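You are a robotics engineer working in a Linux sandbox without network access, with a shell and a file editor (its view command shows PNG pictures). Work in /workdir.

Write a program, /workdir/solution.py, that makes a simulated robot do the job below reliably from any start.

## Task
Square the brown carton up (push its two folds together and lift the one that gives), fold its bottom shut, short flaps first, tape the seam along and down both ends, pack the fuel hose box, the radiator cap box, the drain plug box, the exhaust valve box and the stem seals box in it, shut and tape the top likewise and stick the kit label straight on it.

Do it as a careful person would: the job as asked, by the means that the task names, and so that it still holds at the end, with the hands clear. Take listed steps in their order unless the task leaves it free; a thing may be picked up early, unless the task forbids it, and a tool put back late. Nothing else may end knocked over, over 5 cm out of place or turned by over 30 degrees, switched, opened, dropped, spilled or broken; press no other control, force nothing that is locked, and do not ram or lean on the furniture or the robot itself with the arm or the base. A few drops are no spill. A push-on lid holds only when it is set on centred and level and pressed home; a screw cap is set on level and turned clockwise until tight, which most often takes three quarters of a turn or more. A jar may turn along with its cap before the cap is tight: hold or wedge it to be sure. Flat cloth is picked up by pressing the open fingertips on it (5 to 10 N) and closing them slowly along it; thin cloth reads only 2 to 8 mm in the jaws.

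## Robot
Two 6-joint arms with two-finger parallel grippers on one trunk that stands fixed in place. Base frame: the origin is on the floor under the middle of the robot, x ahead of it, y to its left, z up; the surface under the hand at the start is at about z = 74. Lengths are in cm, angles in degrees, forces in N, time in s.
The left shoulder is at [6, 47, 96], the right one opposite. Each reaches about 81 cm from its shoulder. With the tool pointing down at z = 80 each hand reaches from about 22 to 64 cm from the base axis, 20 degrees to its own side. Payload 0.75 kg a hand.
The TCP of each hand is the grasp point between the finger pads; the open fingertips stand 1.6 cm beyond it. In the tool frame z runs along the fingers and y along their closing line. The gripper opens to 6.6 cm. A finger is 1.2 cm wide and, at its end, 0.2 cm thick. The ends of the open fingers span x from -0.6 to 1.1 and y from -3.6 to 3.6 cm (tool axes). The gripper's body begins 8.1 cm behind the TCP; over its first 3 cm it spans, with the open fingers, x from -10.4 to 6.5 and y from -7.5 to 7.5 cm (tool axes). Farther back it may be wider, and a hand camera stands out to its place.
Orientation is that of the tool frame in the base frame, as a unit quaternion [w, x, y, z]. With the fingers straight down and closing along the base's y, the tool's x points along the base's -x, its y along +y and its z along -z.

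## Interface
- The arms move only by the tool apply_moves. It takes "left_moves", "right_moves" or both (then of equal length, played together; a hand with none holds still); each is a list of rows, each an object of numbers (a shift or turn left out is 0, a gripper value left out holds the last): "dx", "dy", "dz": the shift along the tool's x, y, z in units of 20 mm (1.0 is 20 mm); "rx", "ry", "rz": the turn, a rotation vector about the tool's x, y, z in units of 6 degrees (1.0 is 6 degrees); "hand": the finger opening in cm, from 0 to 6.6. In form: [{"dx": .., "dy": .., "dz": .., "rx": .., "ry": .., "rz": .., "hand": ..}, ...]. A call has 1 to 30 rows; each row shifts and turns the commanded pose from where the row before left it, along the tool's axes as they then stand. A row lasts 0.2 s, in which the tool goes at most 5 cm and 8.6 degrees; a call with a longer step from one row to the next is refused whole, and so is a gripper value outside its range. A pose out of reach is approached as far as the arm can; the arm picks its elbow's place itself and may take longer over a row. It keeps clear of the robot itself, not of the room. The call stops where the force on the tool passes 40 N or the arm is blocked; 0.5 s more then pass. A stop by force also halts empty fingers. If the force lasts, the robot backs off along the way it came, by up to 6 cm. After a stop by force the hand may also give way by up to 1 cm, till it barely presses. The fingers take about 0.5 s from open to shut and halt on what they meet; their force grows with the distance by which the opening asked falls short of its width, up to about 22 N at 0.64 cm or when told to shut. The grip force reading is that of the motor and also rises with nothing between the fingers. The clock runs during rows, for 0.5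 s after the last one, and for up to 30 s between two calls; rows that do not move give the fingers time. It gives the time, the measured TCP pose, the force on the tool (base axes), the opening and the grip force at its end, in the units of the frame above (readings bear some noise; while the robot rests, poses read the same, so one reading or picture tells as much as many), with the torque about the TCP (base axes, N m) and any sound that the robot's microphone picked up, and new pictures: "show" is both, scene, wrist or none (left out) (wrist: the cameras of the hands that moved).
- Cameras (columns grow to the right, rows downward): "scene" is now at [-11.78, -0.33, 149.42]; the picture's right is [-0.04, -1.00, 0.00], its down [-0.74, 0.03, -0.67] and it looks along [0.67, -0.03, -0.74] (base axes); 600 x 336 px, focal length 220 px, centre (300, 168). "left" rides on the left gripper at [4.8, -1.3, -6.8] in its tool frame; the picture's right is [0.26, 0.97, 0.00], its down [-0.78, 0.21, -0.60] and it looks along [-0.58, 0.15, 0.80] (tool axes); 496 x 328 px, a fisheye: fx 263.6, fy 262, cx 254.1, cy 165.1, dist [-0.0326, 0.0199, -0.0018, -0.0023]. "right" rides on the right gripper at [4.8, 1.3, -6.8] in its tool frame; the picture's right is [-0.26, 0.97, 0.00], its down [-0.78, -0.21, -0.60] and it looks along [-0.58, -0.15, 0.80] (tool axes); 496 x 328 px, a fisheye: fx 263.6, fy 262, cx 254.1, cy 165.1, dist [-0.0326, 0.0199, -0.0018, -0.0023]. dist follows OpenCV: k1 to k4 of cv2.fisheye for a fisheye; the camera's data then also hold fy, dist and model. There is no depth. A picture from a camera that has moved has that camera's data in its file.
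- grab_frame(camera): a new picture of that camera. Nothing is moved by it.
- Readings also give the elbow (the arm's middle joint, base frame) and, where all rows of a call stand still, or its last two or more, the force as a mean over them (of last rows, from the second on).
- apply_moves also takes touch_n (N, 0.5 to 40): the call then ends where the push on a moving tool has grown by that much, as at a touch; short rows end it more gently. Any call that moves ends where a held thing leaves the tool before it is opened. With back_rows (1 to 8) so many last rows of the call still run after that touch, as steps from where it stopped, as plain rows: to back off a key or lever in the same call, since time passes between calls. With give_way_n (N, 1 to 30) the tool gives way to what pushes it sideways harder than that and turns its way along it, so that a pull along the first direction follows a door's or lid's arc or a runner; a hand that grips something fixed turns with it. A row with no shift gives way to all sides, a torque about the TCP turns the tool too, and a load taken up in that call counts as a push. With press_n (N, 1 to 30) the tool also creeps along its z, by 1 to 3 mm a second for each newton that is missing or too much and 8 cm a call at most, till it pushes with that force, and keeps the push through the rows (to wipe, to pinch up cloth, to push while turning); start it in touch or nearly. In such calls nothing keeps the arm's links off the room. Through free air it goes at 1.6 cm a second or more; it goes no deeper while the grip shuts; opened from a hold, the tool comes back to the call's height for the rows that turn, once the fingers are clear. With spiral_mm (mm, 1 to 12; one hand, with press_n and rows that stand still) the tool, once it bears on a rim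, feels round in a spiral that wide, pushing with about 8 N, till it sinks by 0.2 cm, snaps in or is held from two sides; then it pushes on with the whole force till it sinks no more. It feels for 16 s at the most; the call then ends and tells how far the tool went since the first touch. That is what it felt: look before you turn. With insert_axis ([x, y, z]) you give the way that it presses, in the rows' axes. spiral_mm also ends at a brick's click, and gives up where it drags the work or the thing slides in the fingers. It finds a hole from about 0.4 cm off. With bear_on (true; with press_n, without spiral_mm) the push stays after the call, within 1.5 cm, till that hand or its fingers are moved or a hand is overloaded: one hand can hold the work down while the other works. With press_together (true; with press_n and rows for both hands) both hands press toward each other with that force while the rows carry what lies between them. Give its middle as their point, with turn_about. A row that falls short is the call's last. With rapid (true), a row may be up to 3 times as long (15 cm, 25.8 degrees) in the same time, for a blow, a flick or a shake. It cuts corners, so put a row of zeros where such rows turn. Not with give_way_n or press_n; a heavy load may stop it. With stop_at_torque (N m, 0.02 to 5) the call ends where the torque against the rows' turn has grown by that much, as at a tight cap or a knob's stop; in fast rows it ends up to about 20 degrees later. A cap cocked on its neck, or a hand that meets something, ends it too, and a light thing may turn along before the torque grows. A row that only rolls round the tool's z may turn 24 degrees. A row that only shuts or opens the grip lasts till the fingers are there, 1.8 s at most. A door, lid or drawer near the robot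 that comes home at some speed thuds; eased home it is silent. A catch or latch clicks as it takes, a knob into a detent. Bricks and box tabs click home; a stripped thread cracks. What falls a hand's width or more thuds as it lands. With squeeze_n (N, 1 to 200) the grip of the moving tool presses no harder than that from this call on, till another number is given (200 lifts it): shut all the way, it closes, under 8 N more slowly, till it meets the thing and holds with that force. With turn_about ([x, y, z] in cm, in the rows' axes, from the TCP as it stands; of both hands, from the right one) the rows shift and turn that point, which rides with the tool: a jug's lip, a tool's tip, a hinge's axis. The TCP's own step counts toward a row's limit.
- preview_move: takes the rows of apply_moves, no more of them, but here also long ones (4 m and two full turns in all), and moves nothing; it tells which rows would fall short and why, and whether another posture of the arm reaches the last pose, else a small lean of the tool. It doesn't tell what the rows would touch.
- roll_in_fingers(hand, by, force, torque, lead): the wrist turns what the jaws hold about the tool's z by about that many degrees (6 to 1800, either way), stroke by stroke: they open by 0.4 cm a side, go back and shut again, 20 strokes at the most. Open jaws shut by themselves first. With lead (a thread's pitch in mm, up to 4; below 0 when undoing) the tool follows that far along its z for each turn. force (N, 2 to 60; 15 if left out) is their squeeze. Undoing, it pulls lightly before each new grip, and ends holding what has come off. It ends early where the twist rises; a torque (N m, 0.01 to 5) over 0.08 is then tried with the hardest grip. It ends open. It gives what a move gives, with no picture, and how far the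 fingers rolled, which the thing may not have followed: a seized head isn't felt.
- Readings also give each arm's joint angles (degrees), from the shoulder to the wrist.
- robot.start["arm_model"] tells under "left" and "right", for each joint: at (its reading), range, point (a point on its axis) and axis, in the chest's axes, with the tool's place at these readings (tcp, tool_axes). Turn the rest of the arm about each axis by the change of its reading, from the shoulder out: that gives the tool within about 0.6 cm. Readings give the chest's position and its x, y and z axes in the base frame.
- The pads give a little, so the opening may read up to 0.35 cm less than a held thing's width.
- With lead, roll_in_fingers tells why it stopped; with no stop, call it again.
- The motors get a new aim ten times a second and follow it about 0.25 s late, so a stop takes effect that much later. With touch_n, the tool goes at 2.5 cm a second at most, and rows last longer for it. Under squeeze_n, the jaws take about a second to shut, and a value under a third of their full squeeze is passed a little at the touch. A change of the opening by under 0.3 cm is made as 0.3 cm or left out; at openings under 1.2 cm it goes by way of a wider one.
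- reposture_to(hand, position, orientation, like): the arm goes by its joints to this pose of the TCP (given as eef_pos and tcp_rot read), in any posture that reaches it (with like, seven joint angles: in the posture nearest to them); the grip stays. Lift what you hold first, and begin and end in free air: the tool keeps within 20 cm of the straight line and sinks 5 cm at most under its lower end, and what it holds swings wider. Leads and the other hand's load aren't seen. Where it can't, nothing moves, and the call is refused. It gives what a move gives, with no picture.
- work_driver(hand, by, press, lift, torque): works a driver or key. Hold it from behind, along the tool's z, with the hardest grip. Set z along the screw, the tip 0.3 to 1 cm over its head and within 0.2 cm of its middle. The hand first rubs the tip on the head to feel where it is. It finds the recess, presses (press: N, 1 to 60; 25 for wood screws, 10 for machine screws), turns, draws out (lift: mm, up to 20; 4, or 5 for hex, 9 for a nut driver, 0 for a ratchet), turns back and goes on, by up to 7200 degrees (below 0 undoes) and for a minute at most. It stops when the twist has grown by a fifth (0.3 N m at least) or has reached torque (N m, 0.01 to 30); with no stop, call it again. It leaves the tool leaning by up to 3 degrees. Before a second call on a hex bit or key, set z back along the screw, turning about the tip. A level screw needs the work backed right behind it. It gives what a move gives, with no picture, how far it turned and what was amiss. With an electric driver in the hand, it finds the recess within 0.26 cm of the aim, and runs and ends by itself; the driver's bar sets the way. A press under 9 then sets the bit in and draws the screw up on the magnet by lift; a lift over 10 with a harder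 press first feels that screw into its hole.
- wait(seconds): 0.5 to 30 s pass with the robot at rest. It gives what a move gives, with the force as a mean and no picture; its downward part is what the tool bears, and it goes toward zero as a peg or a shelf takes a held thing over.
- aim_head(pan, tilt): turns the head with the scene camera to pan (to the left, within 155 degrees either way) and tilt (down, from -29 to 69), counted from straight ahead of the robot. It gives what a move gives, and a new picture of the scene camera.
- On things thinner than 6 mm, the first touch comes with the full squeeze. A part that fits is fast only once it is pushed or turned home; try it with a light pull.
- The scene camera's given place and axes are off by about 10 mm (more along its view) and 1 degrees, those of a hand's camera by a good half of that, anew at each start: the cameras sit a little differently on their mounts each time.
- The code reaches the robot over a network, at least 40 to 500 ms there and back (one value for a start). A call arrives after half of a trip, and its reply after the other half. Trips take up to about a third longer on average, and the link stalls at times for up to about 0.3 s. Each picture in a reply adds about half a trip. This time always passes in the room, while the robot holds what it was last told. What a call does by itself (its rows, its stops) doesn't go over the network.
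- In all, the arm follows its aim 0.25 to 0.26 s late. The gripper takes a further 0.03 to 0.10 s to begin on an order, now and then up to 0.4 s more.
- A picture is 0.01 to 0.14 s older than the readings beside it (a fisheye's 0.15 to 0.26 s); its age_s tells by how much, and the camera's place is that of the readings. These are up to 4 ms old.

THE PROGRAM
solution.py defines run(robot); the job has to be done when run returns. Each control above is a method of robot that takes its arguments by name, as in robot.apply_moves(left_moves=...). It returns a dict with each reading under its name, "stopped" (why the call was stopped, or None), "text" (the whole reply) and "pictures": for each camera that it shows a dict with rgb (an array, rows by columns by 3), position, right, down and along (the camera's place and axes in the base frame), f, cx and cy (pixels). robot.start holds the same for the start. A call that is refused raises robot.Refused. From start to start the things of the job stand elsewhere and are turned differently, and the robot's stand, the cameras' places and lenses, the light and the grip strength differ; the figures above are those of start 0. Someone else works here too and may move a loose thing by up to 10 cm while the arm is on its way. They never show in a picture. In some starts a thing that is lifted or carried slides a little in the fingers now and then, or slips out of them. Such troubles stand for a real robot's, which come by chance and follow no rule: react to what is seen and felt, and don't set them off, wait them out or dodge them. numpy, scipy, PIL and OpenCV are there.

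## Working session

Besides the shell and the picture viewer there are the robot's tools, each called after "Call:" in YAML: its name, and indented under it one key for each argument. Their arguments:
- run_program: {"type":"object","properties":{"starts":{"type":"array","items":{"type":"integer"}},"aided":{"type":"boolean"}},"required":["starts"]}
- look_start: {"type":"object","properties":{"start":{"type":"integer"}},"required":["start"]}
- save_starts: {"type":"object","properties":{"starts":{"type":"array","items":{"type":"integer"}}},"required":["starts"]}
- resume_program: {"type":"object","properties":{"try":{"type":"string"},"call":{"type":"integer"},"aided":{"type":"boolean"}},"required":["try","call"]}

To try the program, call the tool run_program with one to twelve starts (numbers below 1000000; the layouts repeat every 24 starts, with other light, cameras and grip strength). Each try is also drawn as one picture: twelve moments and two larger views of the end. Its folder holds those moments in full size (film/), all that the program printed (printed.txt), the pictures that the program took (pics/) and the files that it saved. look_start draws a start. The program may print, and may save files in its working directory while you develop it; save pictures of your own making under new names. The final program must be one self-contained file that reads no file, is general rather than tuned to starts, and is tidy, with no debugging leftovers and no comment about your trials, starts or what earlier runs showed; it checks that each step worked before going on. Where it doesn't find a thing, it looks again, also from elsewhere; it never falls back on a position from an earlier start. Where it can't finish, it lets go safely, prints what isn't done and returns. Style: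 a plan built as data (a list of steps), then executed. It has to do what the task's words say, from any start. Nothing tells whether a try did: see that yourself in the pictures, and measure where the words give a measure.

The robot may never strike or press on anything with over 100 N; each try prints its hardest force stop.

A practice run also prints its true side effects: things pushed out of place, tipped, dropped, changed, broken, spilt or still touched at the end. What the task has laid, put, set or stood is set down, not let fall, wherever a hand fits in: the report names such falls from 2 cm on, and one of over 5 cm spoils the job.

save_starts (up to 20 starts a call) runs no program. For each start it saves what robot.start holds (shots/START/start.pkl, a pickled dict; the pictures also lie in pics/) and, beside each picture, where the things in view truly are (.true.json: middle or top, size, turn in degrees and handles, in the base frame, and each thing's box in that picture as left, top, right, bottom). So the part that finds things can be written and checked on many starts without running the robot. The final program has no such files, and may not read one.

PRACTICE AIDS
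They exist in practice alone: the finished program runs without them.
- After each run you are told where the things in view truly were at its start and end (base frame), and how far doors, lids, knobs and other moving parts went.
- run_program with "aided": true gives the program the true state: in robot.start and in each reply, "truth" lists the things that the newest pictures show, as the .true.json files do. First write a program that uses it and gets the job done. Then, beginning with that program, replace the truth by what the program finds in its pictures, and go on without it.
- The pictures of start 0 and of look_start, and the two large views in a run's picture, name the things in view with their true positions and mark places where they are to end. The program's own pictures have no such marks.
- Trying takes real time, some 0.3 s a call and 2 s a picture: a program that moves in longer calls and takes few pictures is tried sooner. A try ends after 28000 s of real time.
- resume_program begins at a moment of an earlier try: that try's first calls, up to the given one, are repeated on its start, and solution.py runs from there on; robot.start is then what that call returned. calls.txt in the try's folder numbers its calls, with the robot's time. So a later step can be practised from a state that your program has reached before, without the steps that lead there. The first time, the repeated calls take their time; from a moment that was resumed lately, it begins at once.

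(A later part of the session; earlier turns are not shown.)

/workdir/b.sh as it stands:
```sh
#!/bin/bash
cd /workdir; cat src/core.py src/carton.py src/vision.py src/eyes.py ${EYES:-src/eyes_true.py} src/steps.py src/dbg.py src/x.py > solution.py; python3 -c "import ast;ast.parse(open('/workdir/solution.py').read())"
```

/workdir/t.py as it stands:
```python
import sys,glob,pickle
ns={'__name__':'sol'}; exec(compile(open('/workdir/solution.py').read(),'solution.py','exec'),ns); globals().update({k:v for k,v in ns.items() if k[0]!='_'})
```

```bash
cd /workdir && ./b.sh && ./dry.py 091 2>&1 | tail -5; wc -l src/*.py; cat sum.sh; cat show.sh
```

```text
dry ok 091_start1 834
dry ok 091_start2 868
dry ok 091_start4 846
dry ok 091_start5 819
   78 src/carton.py
  312 src/core.py
  153 src/dbg.py
    8 src/e1.py
   28 src/e2.py
   81 src/explore_base.py
  165 src/eyes.py
   52 src/eyes_true.py
   55 src/gun.py
  749 src/steps.py
  194 src/vision.py
    1 src/x.py
 1876 total
#!/bin/bash
# sum.sh [RUN]: troubles and the last mark of each try
cd /workdir; N=${1:-$(ls runs | tail -1 | cut -d_ -f1)}
for R in $(ls -dv runs/${N}_*); do echo "== ${R:5} $(grep '^@' $R/printed.txt | grep -v withdrawn | tail -1)"; grep -E "^TROUBLE|^Trouble|^Not done|^The job|CRASH|DONE|Error|!! |label off${2:+|$2}" $R/printed.txt | sed 's/  */ /g; s/; the comm.*//; s/a move was stopped.*//; s/the force on the tool passed its limit at/F/' | cut -c1-130 | head -${L:-8}; done
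#!/bin/bash
# show.sh [n pictures] [cols] [grep]: print the last run(s) and make a montage of the last pictures of each
N=$(ls runs | tail -1 | cut -d_ -f1)
for R in runs/${N}_*; do echo "== $R"; cut -c1-170 $R/printed.txt | sed 's/ *$//; s/  */ /g; s/\[ /[/g' | grep -v '^$' | grep -v '^END\|^resumed' | grep -E "${3:-.}" | tail -${L:-45}; done
python3 - "$N" "${1:-8}" "${2:-4}" <<'PY'
import sys,glob
from PIL import Image,ImageDraw
n,cols=int(sys.argv[2]),int(sys.argv[3]); ims=[]
for R in sorted(glob.glob(f'runs/{sys.argv[1]}_*')):
  for f in sorted(glob.glob(R+'/pics/*.png'))[-n:] if n else []:
    im=Image.open(f).convert('RGB')
    im=im.crop((160,40,440,225)).resize((400,264),Image.LANCZOS) if 'scene' in f else im.rotate(180).resize((400,264),Image.LANCZOS)
    ImageDraw.Draw(im).text((3,3),f[5:],fill=(255,255,0)); ims.append(im)
if ims:
    W=Image.new('RGB',(400*min(cols,len(ims)),264*((len(ims)+cols-1)//cols)))
    for i,im in enumerate(ims): W.paste(im,((i%cols)*400,(i//cols)*264))
    W.save('v/a.png')
PY
```

```bash
cd /workdir && cat src/steps.py
```

```text
# ---------------------------------------------------------------- the steps

BOXES = {'fuel hose box': (10, 4.5, 4), 'radiator cap box': (6.2, 5.5, 4), 'drain plug box': (9, 4.8, 2.6),
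         'exhaust valve box': (10.5, 2.8, 2.8), 'stem seals box': (6, 4.5, 2.2)}
PACKING = {'drain plug box': (7.3, 0, 12), 'exhaust valve box': (-3.4, 0, -3), 'fuel hose box': (1.5, 0, 0),
           'radiator cap box': (7.5, 2.6, 6), 'stem seals box': (1.0, 4, 0)}
SIDE = {'left': 1, 'right': -1}
OPEN = 6.6
PARKED = {hand: Pose([22, 64 * s, 102], rot(Z, 30 * s) @ DOWN) for hand, s in SIDE.items()}
READY = {hand: Pose([32, 32 * s, 102], DOWN) for hand, s in SIDE.items()}
GAZES = [(0, 57), (20, 62), (-20, 52)]
LOOKOUTS = [(75, 40, 65, -30, 85, -5), (25, 25, 80, 30, 75, -90), (35, -5, 130, 25, 25, -100),
            (40, 0, 140, 125, 30, 10), (20, 30, 90, 65, 80, 45), (60, 10, 95, 0, 25, 130)]


def both(value):
    return dict.fromkeys(HANDS, value)


def leaning(toward, tilt, camera=-1):
    """The tool pointing down and `toward` a level direction, its camera under it (-1) or over it (1)."""
    return frame(toward * sin(tilt) - Z * cos(tilt), x=camera * (toward * cos(tilt) + Z * sin(tilt)))


class Job:
    """The robot and what it knows about the things on the table."""

    def __init__(self, robot):
        self.rig = Rig(robot)
        self.eyes = Eyes(self.rig)
        self.carton, self.boxes, self.gun, self.label = None, dict.fromkeys(BOXES), None, None
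        self.site = self.bench = self.hold = None
        self.outcomes = []

    def search(self, what, look):
        """What look() finds with the head, which turns elsewhere if need be."""
        for pan, tilt in GAZES:
            if (pan, tilt) != GAZES[0]:
                self.rig.robot.aim_head(pan=pan, tilt=tilt)
            found = look()
            if (pan, tilt) != GAZES[0]:
                self.rig.robot.aim_head(pan=GAZES[0][0], tilt=GAZES[0][1])
            if found:
                return found
        raise Trouble(f'{what} is not to be seen')

    def see_boxes(self):
        self.boxes = self.search('a box', lambda: self.eyes.boxes(list(self.boxes)))

    def see_gun(self):
        self.gun = self.search('the tape gun', self.eyes.gun)

    def see_label(self):
        self.label = self.search('the label', self.eyes.label)

    def see_carton(self, expected=None):
        """Looks for the carton as it was, or is expected to be, and in the other outcomes of the last handling."""
        guesses, self.outcomes = [expected or self.carton] + self.outcomes, []
        self.carton = self.eyes.carton(guesses)
        return self.carton

    def approach(self, poses, **options):
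        """Brings the hands to poses(carton), anew whenever the carton is then seen elsewhere."""
        for _ in range(3):
            before = self.carton.pose
            self.rig.move(poses(self.carton), **options)
            shift, turn = self.see_carton().pose.gap(before)
            if shift < 1.5 and turn < 6:
                break
        return self.carton


def survey(job):
    rig, eyes = job.rig, job.eyes
    rig.robot.aim_head(pan=0, tilt=57)
    for hand in HANDS:
        rig.anchor(hand, READY[hand])
    rig.move(PARKED, speed=22, grip=both(OPEN))
    shots = [('scene', None, eyes.view())]
    for hand in HANDS:
        rig.move({hand: READY[hand]}, speed=22)
        for q in LOOKOUTS:
            rig.move({hand: swing(hand, rig.aim[hand], pose_for(hand, q))}, speed=22, spin=40, rest=2)
            shots.append((hand, rig.joints(hand), eyes.view(hand)))
        rig.move({hand: swing(hand, rig.aim[hand], READY[hand]) + [PARKED[hand]]}, speed=22, spin=40)
    job.carton = eyes.calibrate(shots)
    rig.rebase()
    job.see_boxes()
    job.see_gun()
    job.see_label()
    job.site = Pose([44, max(job.gun.p[1] + 30, job.label.p[1] + 39, -2), TABLE])
    job.bench = Pose([36, max(job.gun.p[1] + 18, job.label.p[1] + 22, -5), TABLE], rot(Z, 145))


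def footing(carton):
    """The level frame on the table under the carton, its y toward the left wall."""
    return Pose([*carton.pose.p[:2], TABLE], rot(Z, heading(carton.pose.R[:, 0]) - 90))


def outside(points, pose, size):
    """How far the nearest of the points lies outside a block (negative inside)."""
    beyond = np.abs(pose.inv() @ points) - np.asarray(size) / 2
    return (np.linalg.norm(np.maximum(beyond, 0), axis=-1) + np.minimum(beyond.max(-1), 0)).min()


def rim(name):
    """Points around a box, just over its foot."""
    length, width, height = BOXES[name]
    return np.array([(x * length / 2, y * width / 2, 1 - height / 2) for x in np.linspace(-1, 1, 5) for y in (-1, 0, 1)])


FINGERS = np.array([(x * (0.85 + 0.36 * up), y * (3.6 + 0.45 * up), TIP - up)
                    for up in (0, 1.5, 3, 4.5) for x in (-1, 0, 1) for y in (-1, 1)])


def box_grip(job, name):
    """The handiest way to take a box with the left hand, in the box's axes, and how awkward it is."""
    box, (length, width, height) = job.boxes[name], BOXES[name]
    best = np.inf, None
    for flip, shift, tilt, lean, skew in product((0, 180), (0, -length / 5, length / 5), (0, 15, -15, 30, -30, 45, -45),
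                                                 (0, 4 * height, -4 * height), (0, 10, -10, 20, -20)):
        cost = abs(shift) / 2 + abs(tilt) / 10 + abs(lean) / 2 + abs(skew) / (OPEN - width)
        if cost < best[0]:
            grip = tip_at([shift, 0, max(-0.4, height / 2 - 2.2)], rot(Z, flip + skew) @ rot(X, lean) @ rot(Y, tilt) @ DOWN)
            q = joints_for('left', box @ grip)
            if joint_room(q) > 5:
                room = min([outside(box @ grip @ FINGERS, job.boxes[other], BOXES[other]) for other in job.boxes if other != name] + [1.2])
                best = min(best, (cost + 8 * (1.2 - room) + abs(q[5]) / 400, grip), key=lambda option: option[0])
    return best


def take_box(job, name):
    """Lifts a box off the table; returns the grip on it."""
    rig = job.rig
    for _ in range(8):
        cost, grip = box_grip(job, name)
        if cost > 3 and stretch(job.boxes[name]) > 58:
            draw_near(job, name)
        elif hover(job, name, job.boxes[name] @ grip):
            at = job.boxes[name] @ grip
            rig.move({'left': at.back(3.5)}, speed=8)
            rig.move({'left': at}, speed=5)
            rig.grip({'left': 0}, squeeze_n=10)
            rig.move({'left': at + 6 * Z}, speed=10)
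            if abs(rig.opening('left') - BOXES[name][1]) < 0.5:
                straight = frame(grip.R[:, 2] * vec(1, 0, 1), y=Y * np.sign(grip.R[1, 1]))
                return Pose(straight @ grip.R.T @ grip.p, straight)
            rig.move({'left': at + 2 * Z}, speed=8)
            look_for_boxes(job)
    raise Trouble(f'the {name} could not be picked up')


def hover(job, name, pose):
    """Looks at a box with the left hand's camera, from behind a pose; tells whether it is where it was taken to be."""
    rig, planned = job.rig, job.boxes[name]
    rig.move({'left': swing('left', rig.aim['left'], pose @ Pose([3, 0, -6]) + 3 * Z)}, grip={'left': OPEN})
    seen = job.eyes.box(name, planned)
    if seen:
        job.boxes[name] = seen
    else:
        look_for_boxes(job)
    return seen and np.less(seen.gap(planned), (2, 15)).all()


def draw_near(job, name):
    """Drags a box that stands too far off to be gripped toward the left arm, under the fingertips."""
    rig, box = job.rig, job.boxes[name]
    others = [(job.boxes[other], BOXES[other]) for other in job.boxes if other != name] + [(footing(job.carton), (28, 41, 8))]

    def ease(way):
        swept = np.vstack([box @ rim(name) + share * way for share in np.linspace(0.1, 1, 10)])
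        return min([outside(swept, *other) for other in others] + [2]) - np.linalg.norm(way) / 10
    ways = [length * rot(Z, turn) @ X for length in range(3, 34, 2) for turn in range(60, 220, 10)]
    way = max((way for way in ways if stretch(box + way) < 56), key=ease)
    finger = tip_at(BOXES[name][2] / 2 * Z - BOXES[name][1] / 6 * unit(way), leaning(unit((box.p - SHOULDER['left']) * (1, 1, 0)), 25))
    if hover(job, name, within_reach('left', finger + box.p)):
        at = within_reach('left', finger + job.boxes[name].p)
        rig.move({'left': at + 2 * Z}, grip={'left': 1.5})
        depth = rig.press(lambda depth: {'left': at + -depth * Z}, 0.3, 1.5, 0.6)
        rig.move({'left': at + (way - depth * Z)}, speed=6)
        look_for_boxes(job)


def stretch(pose):
    return np.hypot(*(pose.p - SHOULDER['left'])[:2])


def free_spot(job, name, grip, border):
    """The nearest place left of the border where a box can stand apart from the others."""
    spots = [Pose([x, y, TABLE + BOXES[name][2] / 2], rot(Z, yaw))
             for x in range(28, 62, 2) for y in range(34, 72, 2) for yaw in (0, 90, 180, 270)]
    spots.sort(key=lambda spot: -spot.p[1] + 0.3 * spot.p[0] + spot.gap(job.boxes[name])[1] / 30)
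    for apart in (4.5, 3.5, 2.5):
        for spot in spots:
            edge = spot @ rim(name)
            if (edge[:, 1].min() > border and job.eyes.on_table(edge).min() > 1.5 + BOXES[name][2] and stretch(spot) < 56
                    and all(outside(edge, job.boxes[other], BOXES[other]) > apart for other in job.boxes if other != name)
                    and joint_room(joints_for('left', spot @ grip)) > 15):
                return spot
    raise Trouble(f'there is no room on the table for the {name}')


def make_room(job):
    rig = job.rig
    border = max(job.site.p[1] + 27, 33)
    for _ in range(12):
        cost = {name: box_grip(job, name)[0] for name in job.boxes}
        astray = [name for name, box in job.boxes.items()
                  if (box @ rim(name))[:, 1].min() < border - 1.5 or stretch(box) > 58 or cost[name] > 3]
        if not astray:
            return rig.move(READY, speed=22)
        name = min(astray, key=cost.get)
        grip = take_box(job, name)
        at = free_spot(job, name, grip, border) @ grip
        rig.move({'left': swing('left', rig.aim['left'], at + 8 * Z) + [at + 3 * Z]})
        rig.lower('left', at, 1)
        rig.grip({'left': OPEN})
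        look_for_boxes(job)
    raise Trouble('the boxes are still in the way')


def slide_flat(job):
    rig = job.rig
    for _ in range(4):
        shift, turn = footing(job.see_carton()).gap(job.site)
        if shift < 3 and turn < 8 or job.carton.square > 17:
            return
        here = footing(job.approach(lambda carton: on_flat(footing(carton), 9), grip=both(OPEN)))
        depth = rig.press(lambda depth: on_flat(here, -depth), 0.5, 2.5, 0.7)
        rig.move(on_flat(job.site, -depth), speed=6, spin=15)
        rig.move(on_flat(job.site, 12))
        job.carton.pose = job.site @ here.inv() @ job.carton.pose
    raise Trouble('the flat carton does not slide')


def lying(ground, square):
    """The carton on its front wall, opened this far from lying flat around `ground`."""
    return Carton(ground @ Pose([0, WIDTH / 2 * (1 - cos(square)), WIDTH / 2 * sin(square) + CARD], frame(X, x=Y)), square)


def break_open(job):
    """Pushes the flat carton's two folds together and lifts the right one."""
    rig = job.rig
    for tilt in (36, 42, 30, 38):
        if job.see_carton().square > 17:
            return
        ground = footing(job.approach(lambda carton: at_folds(footing(carton) + 9 * Z, tilt, 0, -2),
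                                      grip={'left': OPEN, 'right': 3.5}, squeeze_n=200))
        hands = partial(at_folds, ground, tilt)
        job.outcomes, push = [lying(ground, 60), lying(ground, 29)], -2.0
        rig.move(hands(0, push), speed=8)
        for _ in range(4):
            strain = (rig.lag('left') - rig.lag('right')) @ ground.R[:, 1]
            if strain < 1.7:
                push += 2.6 - 1.1 * strain
                rig.move(hands(0, push), speed=4)
        rig.move(through([hands(angle, push - ease) for angle, ease in [(5, 0), (10, 0), (18, 0.5), (30, 1.3), (45, 1.8), (60, 2)]]), speed=4)
        opened = job.see_carton().square > 30
        job.outcomes = [lying(ground, 29), lying(ground, 2)]
        if opened:
            rig.move(through([hands(angle, push - 2.3) for angle in (75, 88, 98)]), speed=5)
        back = (85, 70, 55, 40, 25, 20) if opened else (40, 20, 5)
        rig.move(through([hands(angle, push - 3.5) for angle in back] + [hands(back[-1], -3)]), speed=10)
        rig.move({hand: [rig.aim[hand] + vec(0, s, 9), READY[hand]] for hand, s in SIDE.items()})
    raise Trouble('the flat carton does not open')


def flap_grips(top, angle, skew=0.0):
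    """The hands' poses that hold both upper short flaps at this angle, the walls `skew` off square."""
    grips = {}
    for hand, s in SIDE.items():
        lean = 0 if hand == 'left' else (heading(top.R[:, 0]) % 360 - 90) / 3
        wall = top @ Pose(on_flap(hand, 'short', 0, 0, 0), rot(Z, skew) @ rot(Y, -s * angle))
        grips[hand] = wall @ Pose([0, 0, 7.2], rot(X, -lean) @ frame(-Z, x=Y))
    return grips


def through(stages):
    return {hand: [stage[hand] for stage in stages] for hand in stages[0]}


def stand_up(job):
    """Lifts the lying carton by its upper bottom flap and sets it down on its top flaps."""
    rig = job.rig
    if job.carton.stands:
        return
    carton = job.approach(lambda carton: {'left': swing('left', rig.aim['left'], on_back_flap(back_hinge(carton), 0, 38) + vec(-2.4, 0, 8))},
                          grip={'left': OPEN})
    hinge, ground = back_hinge(carton), footing(carton)
    rig.move({'left': [on_back_flap(hinge, 0, 38) + vec(x, 0, 1.2) for x in (-2.4, 1.2)]}, speed=8)
    rig.move({'left': on_back_flap(hinge, 0, 0).turned(ground.R[:, 1], 17, ground @ ((FLAP + DECK) * X))}, speed=8)
    rig.grip({'left': 0}, squeeze_n=200)
    require(holds_card(rig, 'left'), 'the bottom flap was missed')
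    job.outcomes = [Carton(Pose([36, 1, 87.6], frame(-Z, x=Y)), 47)]
    rig.move({'left': [on_back_flap(Pose([x, -1, TABLE + z]), rise, rise)
                       for x, z, rise in [(39, 22.5, 30), (40, 24, 60), (42, 21.5, 82), (42, 18.8, 90)]]}, speed=8, spin=25)
    rig.grip({'left': OPEN})
    rig.move({'left': [rig.aim['left'] + vec(0, 6, 5.5), READY['left'] + 6 * Z]})
    require(job.see_carton().stands, 'the carton does not stand')


def true_up(job):
    rig, over = job.rig, 43
    for _ in range(4):
        top = take_short_flaps(job)
        rig.move(through([flap_grips(top, -8, skew) for skew in (0, over / 2, over, over / 2, 0)]), spin=20)
        let_go_of_flaps(rig)
        skew = job.see_carton(Carton(job.carton.pose)).square - 90
        if abs(skew) < 4:
            return
        over = 43 - skew if skew < 0 else -25
    raise Trouble('the carton does not stay square')


OUTWARD = {('left', 'short'): X, ('right', 'short'): -X, ('left', 'long'): -Y, ('right', 'long'): Y}


def deck(carton):
    """The level frame between the upper long hinges of the standing carton, its x toward the left hand's end."""
    return Pose(carton.pose.p + HINGE_HEIGHT['front'] * Z, rot(Z, 120 + wrap(heading(carton.pose.R[:, 0]) - 120, 180)))
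< truncated lines 323-433 >
...t', rig.aim['right'], rolling(deck(job.carton), -18, 4, -10) @ job.hold)}, spin=25)
            rig.load['right'] = 0
        rig.move({'right': swing('right', rig.aim['right'] + 5 * Z, PARKED['right'])}, grip={'right': OPEN})
        job.see_gun()
    raise Trouble('the tape gun could not be picked up')


def tape_seam(job):
    """Rolls the gun up the far wall, along the seam and down the near wall, while the left hand holds the carton."""
    rig, top = job.rig, deck(job.carton)

    def roll(*stages, speed=4):
        rig.move({'right': [rolling(top, *stage) @ job.hold for stage in stages]}, speed=speed, spin=25)

    def press(stage, limit, strain):
        return rig.press(lambda depth: {'right': rolling(top, *stage(depth)) @ job.hold}, strain, limit, strain)

    def sight():
        require(holds_gun(rig), 'the tape gun slipped out of the hand')
        job.hold = job.eyes.held_gun(job.hold)

    def brace(way):
        rig.move({'left': rig.aim['left'] + top.R @ way}, speed=4)
    sight()
    roll((-17, 2, -20), (-16, -4, -33), speed=8)
    sight()
    brace(-X)
    depth = press(lambda depth: (depth - ROLLER_AT_WALL, depth / 4 - 4.5, -33), 5, 2.1)
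    roll((depth - ROLLER_AT_WALL, depth / 4 - 0.5, -33), speed=2.5)
    roll((-13.5, 0, -30), (-13.5, 3, -20), (-11.5, 2.8, -3))
    brace(X)
    sight()
    height = ROLLER - press(lambda depth: (-11.3, ROLLER - depth, -3), 3.5, 1.9)
    roll((-3, height, 0), speed=3)
    aside = tip_at([0, -6, 0], leaning(Y, 45))
    rig.move({'left': [top @ astride_seam(0, 4), top @ astride_seam(-9, 4), top @ (aside + vec(3, -5, 4)), top @ aside + 3 * Z]},
             speed=10, grip={'left': 3})
    rig.press(lambda depth: {'left': top @ aside + -depth * Z}, 1, 3, 2.4)
    roll((11.5, height, 3), (12.5, 1.5, 3), (16, 2.2, 10), (17, 2, 64))
    sight()
    brace(X)
    roll((15, -0.7, 64))
    depth = press(lambda depth: (ROLLER_AT_WALL - depth, depth / 2 - 1.2, 64), 4.5, 1.3)
    roll((ROLLER_AT_WALL - depth, depth / 2 - 5, 64), speed=2.5)
    roll((13.5, -5, 55), (16, -5, 30), (20, -3, 25), (24, 1, 20), (22, 10, 0), speed=7)
    rig.move({'right': rolling(top, -5, 8, 0) @ job.hold + -14 * Y})
    sight()
    brace(-X)
    rig.move({'left': [rig.aim['left'] + 6 * Z, READY['left']]})


def lay_gun_down(job):
    rig = job.rig
    grip = job.gun @ Pose(job.hold.p, gun_grip(55).R)
    rig.move({'right': swing('right', rig.aim['right'], grip + 20 * Z) + [grip + 8 * Z]}, speed=12, spin=25)
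    rig.lower('right', grip, 0.5)
    rig.load['right'] = 0
    rig.grip({'right': OPEN})
    rig.move({'right': [grip.back(8)] + swing('right', grip.back(10) + 8 * Z, PARKED['right'])})
    job.see_gun()
    rig.move({'right': READY['right']}, speed=22)


def check_tape(job):
    rig, top = job.rig, deck(job.see_carton())
    shares = [job.eyes.taped('scene', top, -11, 11), job.eyes.taped('scene', top, 14.5, 16.5)]
    rig.move({'right': swing('right', rig.aim['right'], top @ Pose([-24, 0, 2], frame(-Z, x=Y - X)))}, rest=2)
    shares.append(job.eyes.taped('right', top, -16.5, -14.5))
    rig.move({'right': swing('right', rig.aim['right'], READY['right'])})
    require(min(shares) > 0.8, 'the tape does not run along the whole seam and down both ends')


def on_spit(axle, depth, spin):
    """The shut fingertips pressed this deep into both long walls, and spun this far on their points."""
    return {hand: axle @ tip_at(OUTWARD[hand, 'long'] * (WIDTH / 2 + CARD - depth),
                                rot(Y, roll) @ leaning(-OUTWARD[hand, 'long'], 50) @ rot(Z, SIDE[hand] * (spin - 130)))
            for hand, roll in zip(HANDS, (15, -45))}


def turn_over(job):
    """Lifts the carton between two fingertips, near its open end, so that its weight swings it upright."""
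    rig = job.rig

    def axle(carton):
        pose = carton.pose
        return Pose(pose @ (4.3 * Z), rot(Z, 145 + wrap(heading(pose.R[:, 1]) - 55, 180))) @ Pose(1.2 * pose.R[2, 2] * X)
    for _ in range(5):
        if job.see_carton().pose.R[2, 2] > 0.7:
            return
        here = axle(job.approach(lambda carton: {hand: swing(hand, rig.aim[hand], pose + 6 * Z)
                                                 for hand, pose in on_spit(axle(carton), -6, 0).items()}, grip=both(0)))
        job.outcomes = [job.carton.carried(job.bench @ Pose(2 * X, rot(Y, turn)) @ here.inv()) for turn in (180, 90, 0, -90)]
        rig.move(on_spit(here, -3, 0))
        depth = rig.press(lambda depth: on_spit(here, depth, 0), 0.5, 3, 1)
        rig.move(on_spit(here + 13 * Z, depth, 10), speed=4)
        require((rig.lag('right') - rig.lag('left')) @ here.R[:, 1] > 0.8, 'the carton slid from between the fingertips')
        rig.move(through([on_spit(job.bench @ Pose([-3, 0, 21]), depth, spin) for spin in range(20, 90, 20)]), speed=6)
        drop = rig.press(lambda drop: on_spit(job.bench @ Pose([2, 0, -drop]), depth, 80), -11.5, -8, 0.5)
        rig.move(on_spit(job.bench @ Pose([2, 0, -drop]), -3, 80), speed=4)
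        rig.move({hand: swing(hand, rig.aim[hand].back(4) + 9 * Z, READY[hand]) for hand in HANDS})
    raise Trouble('the carton could not be turned over')


def spreading(hand, kind, angle, off):
    """The open jaws astride a flap, the inner finger this far off its inner face."""
    out = OUTWARD[hand, kind]
    R = rot(X, -15) @ frame(-Z, x=Y) if kind == 'short' else frame(-Z - 0.25 * out, x=X)
    return tip_at(on_flap(hand, kind, angle, 6.3, -off) + OPEN / 2 * R[:, 1] * np.sign(R[:, 1] @ out), R)


def spread_flaps(job, kind):
    rig = job.rig
    for last in (-70, -85):
        first = np.mean(job.carton.upper(kind))
        top = deck(job.approach(lambda carton: {hand: deck(carton) @ spreading(hand, kind, first, 3) + 7 * Z for hand in HANDS}, grip=both(OPEN)))
        rig.move({hand: [top @ spreading(hand, kind, first, 3)] + [top @ spreading(hand, kind, angle, 0) for angle in np.linspace(first, last, 4)]
                  for hand in HANDS}, speed=8)
        rig.move({hand: [top @ spreading(hand, kind, -30, 2), top @ spreading(hand, kind, -10, 2) + 7 * Z, READY[hand]] for hand in HANDS})
        if max(job.see_carton(job.carton.folded(dict.fromkeys(PAIRS[kind], -29))).upper(kind)) < -17:
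            return
    raise Trouble(f'the {kind} flaps do not stay spread')


def pack(job, name):
    rig = job.rig
    x, floor, lean = PACKING[name]
    _, width, height = BOXES[name]
    grip = take_box(job, name)
    del job.boxes[name]
    rig.move({'left': rig.aim['left'] + 14 * Z})
    top = deck(job.see_carton())
    place = top @ Pose([x, 1, floor + height / 2 - 9.5], rot(Z, 90 * np.sign(grip.R[0, 0])))
    at = (place.turned(top.R[:, 1], -lean) + width / 2 * sin(abs(lean)) * Z) @ grip
    over = at + (top.p[2] + 15 - at.p[2]) * Z
    rig.move({'left': swing('left', rig.aim['left'], over)})
    rig.move({'left': at + 3 * Z}, speed=10)
    rig.lower('left', at, 1)
    require(abs(rig.opening('left') - width) < 0.6, f'the {name} slipped out of the hand')
    rig.grip({'left': min(OPEN, width + 1)})
    rig.move({'left': [at.back(4), over]}, speed=10)
    rig.grip({'left': OPEN})
    require(job.eyes.box(name, place), f'the {name} is not seen in the carton')
    rig.move({'left': swing('left', over, READY['left'])})


LABEL_SPOT = Pose([0, 4.4, 0], rot(Z, 90))


def label_grip(pitch):
    """The hand on the label's free end; the label's axes: origin in its middle, y away from that end."""
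    return tip_at([0, -4.1, 0], rot(X, -pitch) @ rot(Z, 15) @ frame(Y, x=-X))


def take_label(job):
    rig = job.rig
    rig.move({'right': PARKED['right']}, speed=22, grip={'right': OPEN})
    job.see_label()
    rig.anchor('right', job.label @ (label_grip(20) + vec(0, -4, 12)), np.zeros(6))
    rig.move({'right': job.label @ (label_grip(36) + vec(0, -4, 3))}, speed=6)
    job.label = job.eyes.near_label(job.label)
    rig.grip({'right': 3.5})
    rig.move({'right': [job.label @ (label_grip(36) + vec(0, back, 1.2)) for back in (-4, -0.5)]}, speed=4)
    rig.grip({'right': 0}, squeeze_n=200)
    rig.move({'right': job.label @ (label_grip(15) + vec(0, 2, 14))}, speed=5)


def lay_label(job):
    rig = job.rig
    spot = deck(job.see_carton()) @ LABEL_SPOT
    way = [rig.aim['right'].toward(spot @ (label_grip(25) + 11 * Z), share) for share in np.linspace(0, 1, 7)]
    rig.move({'right': way})
    seen = job.eyes.held_label(spot)
    rig.move({'right': [spot @ seen.inv() @ spot @ (label_grip(25) + z * Z) for z in (10, 3.5)]}, speed=4)
    job.eyes.held_label(spot)
    rig.grip({'right': 1.5})
    rig.move({'right': rig.aim['right'] + -4 * spot.R[:, 1]}, speed=3)
    rig.move({'right': way[::-1]})
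    rig.anchor('right', READY['right'])


def press_label(job):
    rig = job.rig
    top = deck(job.see_carton())
    label = job.eyes.laid_label(top @ LABEL_SPOT)
    for y in (0, -3.8, 3.8):
        at = tip_at(label @ (y * Y), top.R @ frame(-Z, x=X))
        rig.move({'right': at + 3 * Z}, grip={'right': 3.5})
        rig.press(lambda depth: {'right': at + -depth * Z}, 1, 3, 1.3)
        rig.move({'right': at + 3 * Z})
    rig.move({'right': [rig.aim['right'] + 5 * Z, READY['right']]})
    spot = deck(job.see_carton()) @ LABEL_SPOT
    require(job.eyes.laid_label(spot).gap(spot)[1] < 6, 'the label is askew')


def look_for_boxes(job):
    rig = job.rig
    above = rig.aim['left'] + max(0, 90 - rig.aim['left'].p[2]) * Z
    rig.move({'left': [above] + swing('left', above, PARKED['left'])}, speed=22, grip={'left': OPEN})
    job.see_boxes()


def on_flat(ground, height):
    return {hand: ground @ tip_at([0, 14 * s, height + 1.35 - 0.15 * s], leaning(-s * Y, 18)) for hand, s in SIDE.items()}


def at_folds(ground, tilt, angle, push):
    """The left hand stopping one fold of the flat carton, the right one pushing the other, raised to this angle."""
    lean, height = (np.interp(angle, (20, 55, 88), stages) for stages in ((10, 25, 49), (0.15, 0.8, 1.8)))
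    fold = vec(0, push - 3.5 - WIDTH * cos(angle), WIDTH * sin(angle) + np.interp(angle, (0, 50, 80), (0.45, 0, -1.2)))
    return {'left': ground @ tip_at([0, 21.6, height], leaning(-Y, lean)),
            'right': ground @ tip_at(fold, leaning(Y, np.interp(angle, (60, 95), (tilt, 48))))}


def on_back_flap(hinge, rise, pitch):
    return hinge @ Pose(6.8 * vec(-cos(rise), 0, sin(rise)), frame(rot(Y, pitch) @ rot(Z, -35) @ X, x=Y))


def back_hinge(carton):
    return Pose(carton.pose @ carton.flap('back', 'bottom')[0], footing(carton).R) @ Pose([0, 4.5, -0.2])


def holds_card(rig, hand):
    return 0.1 < rig.opening(hand) < 0.8


def push_long_flaps(job, hands, x):
    rig = job.rig
    first = min(job.carton.upper('long'))
    top = deck(job.carton) @ Pose(x * X)
    start = {hand: folding_long(hand, first, 4.5) for hand in hands}
    corner = {hand: top @ (start[hand] + (19 * SIDE[hand] - x) * X) for hand in hands}
    rig.move({hand: [corner[hand], top @ start[hand]] for hand in hands}, grip=dict.fromkeys(hands, 3))
    rig.move({hand: [top @ folding_long(hand, angle) for angle in np.linspace(first, 90, 8)] for hand in hands}, speed=8)
    rig.press(lambda depth: {hand: top @ folding_long(hand, 90, -depth) for hand in hands}, 1, 3, 2)
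    job.see_carton(job.carton.folded({job.carton.long_wall(hand): 90 for hand in hands}))


def fold_long_top_flaps(job):
    """The boxes leave no room to crease the left short flap, so it is held till the first long flap covers it."""
    rig, top = job.rig, deck(job.carton)
    if max(job.carton.upper('long')) > 35:
        return push_long_flaps(job, HANDS, 2)
    rig.move({'left': [top @ holding_short(*at) for at in [(-1, 8), (4, 6), (4.5, 0.5), (4.5, -2.2)]]}, speed=8)
    job.carton = job.carton.folded({'left': 92})
    push_long_flaps(job, ['right'], 3)
    rig.move({'left': [top @ holding_short(*at) for at in [(4.5, 2), (-6, 4)]]})
    push_long_flaps(job, ['left'], 2)


def hold_seam(job):
    rig, top = job.rig, deck(job.carton)
    rig.move({'left': [top @ folding_long('left', angle, 2) for angle in (90, 65, 40)] + [top @ astride_seam(-2.5, 8)]}, grip={'left': OPEN})
    rig.move({'left': [top @ astride_seam(*at) for at in [(-1.8, 4.5), (-0.4, 2.5), (0, 0.5)]]}, speed=6)
    rig.press(lambda depth: {'left': top @ astride_seam(0, -depth)}, 1, 3, 2.4)
    rig.move({'right': [rig.aim['right'] + vec(0, -12, 10), READY['right']]})
    require(min(job.see_carton().upper('long')) > 70, 'the long flaps are not held shut')


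def holds_gun(rig):
    return 1.6 < rig.opening('right') < 3.2


def withdraw(job):
    """After a trouble: puts down what the hands hold, takes them clear and looks at the carton anew."""
    rig = job.rig
    rig.rebase()
    if rig.load['right'] and holds_gun(rig):
        away = unit((rig.aim['right'].p - job.carton.pose.p) * (1, 1, 0))
        rig.move({'right': rig.aim['right'] + (3 * away + 10 * Z)}, speed=6)
        lay_gun_down(job)
    rig.load['right'] = 0
    rig.grip({hand: min(OPEN, rig.opening(hand) + 2) for hand in HANDS})
    clear = {hand: rig.aim[hand].back(5) + np.clip(102 - rig.aim[hand].back(5).p[2], 0, 10) * Z for hand in HANDS}
    rig.move(clear, speed=8)
    for hand in HANDS:
        if rig.joints(hand)[4] < 0:
            rig.anchor(hand, READY[hand])
        rig.move({hand: swing(hand, rig.aim[hand], READY[hand])})
    if job.carton:
        job.see_carton()


TAPING = [(hold_seam,), (take_gun,), (tape_seam,), (lay_gun_down,), (check_tape,)]
PLAN = [('look over the table', [(survey,)]),
        ('open the flat carton', [(make_room,), (slide_flat,), (break_open,)]),
        ('square the carton up', [(stand_up,), (true_up,)]),
        ('shut and tape its bottom', [(turn_for_taping,), (fold_short_flaps, HANDS), (push_long_flaps, HANDS, 0), *TAPING]),
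        ('turn it over', [(turn_over,), (spread_flaps, 'long'), (spread_flaps, 'short')]),
        *[(f'pack the {name}', [(pack, name)]) for name in PACKING],
        ('shut and tape its top', [(turn_for_taping,), (fold_short_flaps, ['right']), (fold_long_top_flaps,), *TAPING]),
        ('stick the label on', [(take_label,), (lay_label,), (press_label,)])]
ATTEMPTS = 4


def carry_out(job, name, steps):
    """Runs the steps of one part of the plan, from the first again after a trouble; tells whether they got done."""
    troubles = Trouble, job.rig.robot.Refused
    for _ in range(ATTEMPTS):
        try:
            for action, *args in steps:
                action(job, *args)
            return True
        except troubles as trouble:
            print(f'Trouble trying to {name}: {trouble}.')
        try:
            withdraw(job)
        except troubles as trouble:
            print(f'Trouble taking the hands clear: {trouble}.')
    return False


def run(robot):
    job = Job(robot)
    for number, (name, steps) in enumerate(PLAN):
        if not carry_out(job, name, steps):
            return print(f'Not done: {"; ".join(name for name, _ in PLAN[number:])}.')
    print('The job is done.')
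```

```bash
cd /workdir && sed -n 320,436p src/steps.py
```

```text
def deck(carton):
    """The level frame between the upper long hinges of the standing carton, its x toward the left hand's end."""
    return Pose(carton.pose.p + HINGE_HEIGHT['front'] * Z, rot(Z, 120 + wrap(heading(carton.pose.R[:, 0]) - 120, 180)))


def on_flap(hand, kind, angle, radius, off=0.5):
    """The point, in the deck's axes, this far from a flap's hinge and off its outer face."""
    out = OUTWARD[hand, kind]
    hinge = out * (LENGTH + CARD) / 2 - CARD * Z if kind == 'short' else out * (WIDTH + CARD) / 2
    return hinge + radius * (Z * cos(angle) - out * sin(angle)) + off * (out * cos(angle) + Z * sin(angle))


def folding_short(hand, angle, off=0.3):
    """The open jaws astride a short wall, the inner finger on its flap."""
    tilt, radius = (np.interp(angle, (-30, 20, 60, 120), stages) for stages in ((38, 35, 30, 12), (7, 6, 5, 4.6)))
    R = rot(Z, 90 + 90 * SIDE[hand]) @ rot(X, -15) @ rot(Y, -tilt) @ frame(-Z, x=Y)
    return tip_at(on_flap(hand, 'short', angle, radius, off) + SIDE[hand] * Y - R[:, 1] * OPEN / 2, R)


def fold_short_flaps(job, creasing):
    """Folds both in; the `creasing` hands pinch theirs against the wall, so that it stays down."""
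    rig = job.rig
    first = min(job.carton.upper('short'))
    if first > 45:
        return
    rig.move({hand: deck(job.carton) @ folding_short(hand, first, 4) + 6 * Z for hand in HANDS}, grip=both(OPEN))
    top = deck(job.approach(lambda carton: {hand: deck(carton) @ folding_short(hand, first, 4) for hand in HANDS}))
    rig.move({hand: [top @ folding_short(hand, angle) for angle in np.linspace(first, 105, 8)] for hand in HANDS}, speed=8)
    rig.move({hand: [top @ folding_short(hand, 125), top @ tip_at([SIDE[hand] * (LENGTH / 2 - 0.7), SIDE[hand], -4.2], folding_short(hand, 125).R)]
              for hand in creasing}, speed=6)
    rig.grip(dict.fromkeys(creasing, 1.3), squeeze_n=200)
    rig.grip(dict.fromkeys(creasing, OPEN))
    rig.move({hand: [top @ folding_short(hand, angle, 2) for angle in (90, 60, 30)] + [top @ folding_short(hand, 0, 5)] for hand in HANDS})
    expected = job.carton.folded({wall: 100 if wall in creasing else 57 for wall in HANDS})
    require(min(job.see_carton(expected).upper('short')) > 35, 'the short flaps do not stay folded')


def take_short_flaps(job):
    """Grips both upper short flaps; returns the deck."""
    rig = job.rig

    def grips(carton, back=0):
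        poses = flap_grips(deck(carton), min(-8, np.mean(carton.upper('short'))), carton.pose.R[2, 2] * (90 - carton.square))
        return {hand: pose.back(back) for hand, pose in poses.items()}
    rig.move({hand: pose + 8 * SIDE[hand] * Y for hand, pose in grips(job.carton, 6).items()}, grip=both(OPEN))
    rig.move(grips(job.approach(lambda carton: grips(carton, 6))), speed=10)
    rig.grip(both(0), squeeze_n=200)
    require(all(holds_card(rig, hand) for hand in HANDS), 'the short flaps were missed')
    return deck(job.carton)


def let_go_of_flaps(rig):
    rig.grip(both(OPEN))
    rig.move({hand: rig.aim[hand].back(6) for hand in HANDS})


def turn_for_taping(job):
    rig = job.rig
    shift, turn = (job.bench + (deck(job.see_carton()).p[2] - TABLE) * Z).gap(deck(job.carton))
    if shift < 1.5 and turn < 4 or max(job.carton.upper('short')) > 20:
        return
    here = take_short_flaps(job)
    there = job.bench + (here.p[2] - TABLE) * Z
    rig.move(through([flap_grips(here.toward(there, share), -12) for share in np.linspace(0, 1, 7)]), speed=8, spin=25)
    let_go_of_flaps(rig)
    job.carton.pose = there @ here.inv() @ job.carton.pose
    shift, turn = deck(job.see_carton()).gap(there)
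    require(shift < 4 and turn < 15, 'the carton did not follow the hands')


def folding_long(hand, angle, off=0.5):
    tilt, radius = np.interp(angle, (-40, 10), (55, 42)), np.interp(angle, (-20, 50), (7, 6))
    return tip_at(on_flap(hand, 'long', angle, radius, off), rot(Y, 18 * SIDE[hand]) @ leaning(-OUTWARD[hand, 'long'], tilt))


def astride_seam(y, z):
    return tip_at([6.5, y, z], leaning(-X, 42))


def holding_short(inside, z):
    """The left hand's lower finger lying flat on its short flap, this far in from the wall."""
    R = rot(Y, 60) @ frame(-Z, x=-Y)
    return tip_at(vec(LENGTH / 2 - inside, -4.3, z) + R[:, 1] * OPEN / 2, R)


ROLLER = 1.4
ROLLER_AT_WALL = LENGTH / 2 + 0.2 + ROLLER


def gun_grip(pitch):
    """The hand on the tape gun's handle; the gun's axes: origin in the roller, y to the handle, z along the roller."""
    return Pose([3.3, 18.3, 0], frame([0, -cos(pitch), -sin(pitch)], x=[0, -sin(pitch), cos(pitch)]))


def rolling(top, x, z, lean):
    """The gun over the seam, its roller at x and z in the deck's axes, leaning ahead."""
    return top @ Pose([x, 0, z], frame(Y, y=[sin(lean), 0, cos(lean)]))


def take_gun(job):
    rig = job.rig
    for _ in range(4):
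        rig.move({'right': swing('right', rig.aim['right'], (job.gun @ gun_grip(55)).back(10) + 8 * Z)
                  + [(job.gun @ gun_grip(55)).back(7)]}, grip={'right': OPEN})
        seen = job.eyes.near_gun(job.gun)
        if seen and seen.gap(job.gun)[0] < 4:
            job.gun, grip = seen, seen @ gun_grip(55)
            rig.move({'right': [grip.back(5), grip]}, speed=6)
            rig.grip({'right': 0}, squeeze_n=200)
            rig.load['right'] = 1
            rig.move({'right': grip + 20 * Z}, speed=5)
            if holds_gun(rig):
                job.hold = gun_grip(46)
                return rig.move({'right': swing('right', rig.aim['right'], rolling(deck(job.carton), -18, 4, -10) @ job.hold)}, spin=25)
            rig.load['right'] = 0
        rig.move({'right': swing('right', rig.aim['right'] + 5 * Z, PARKED['right'])}, grip={'right': OPEN})
        job.see_gun()
```

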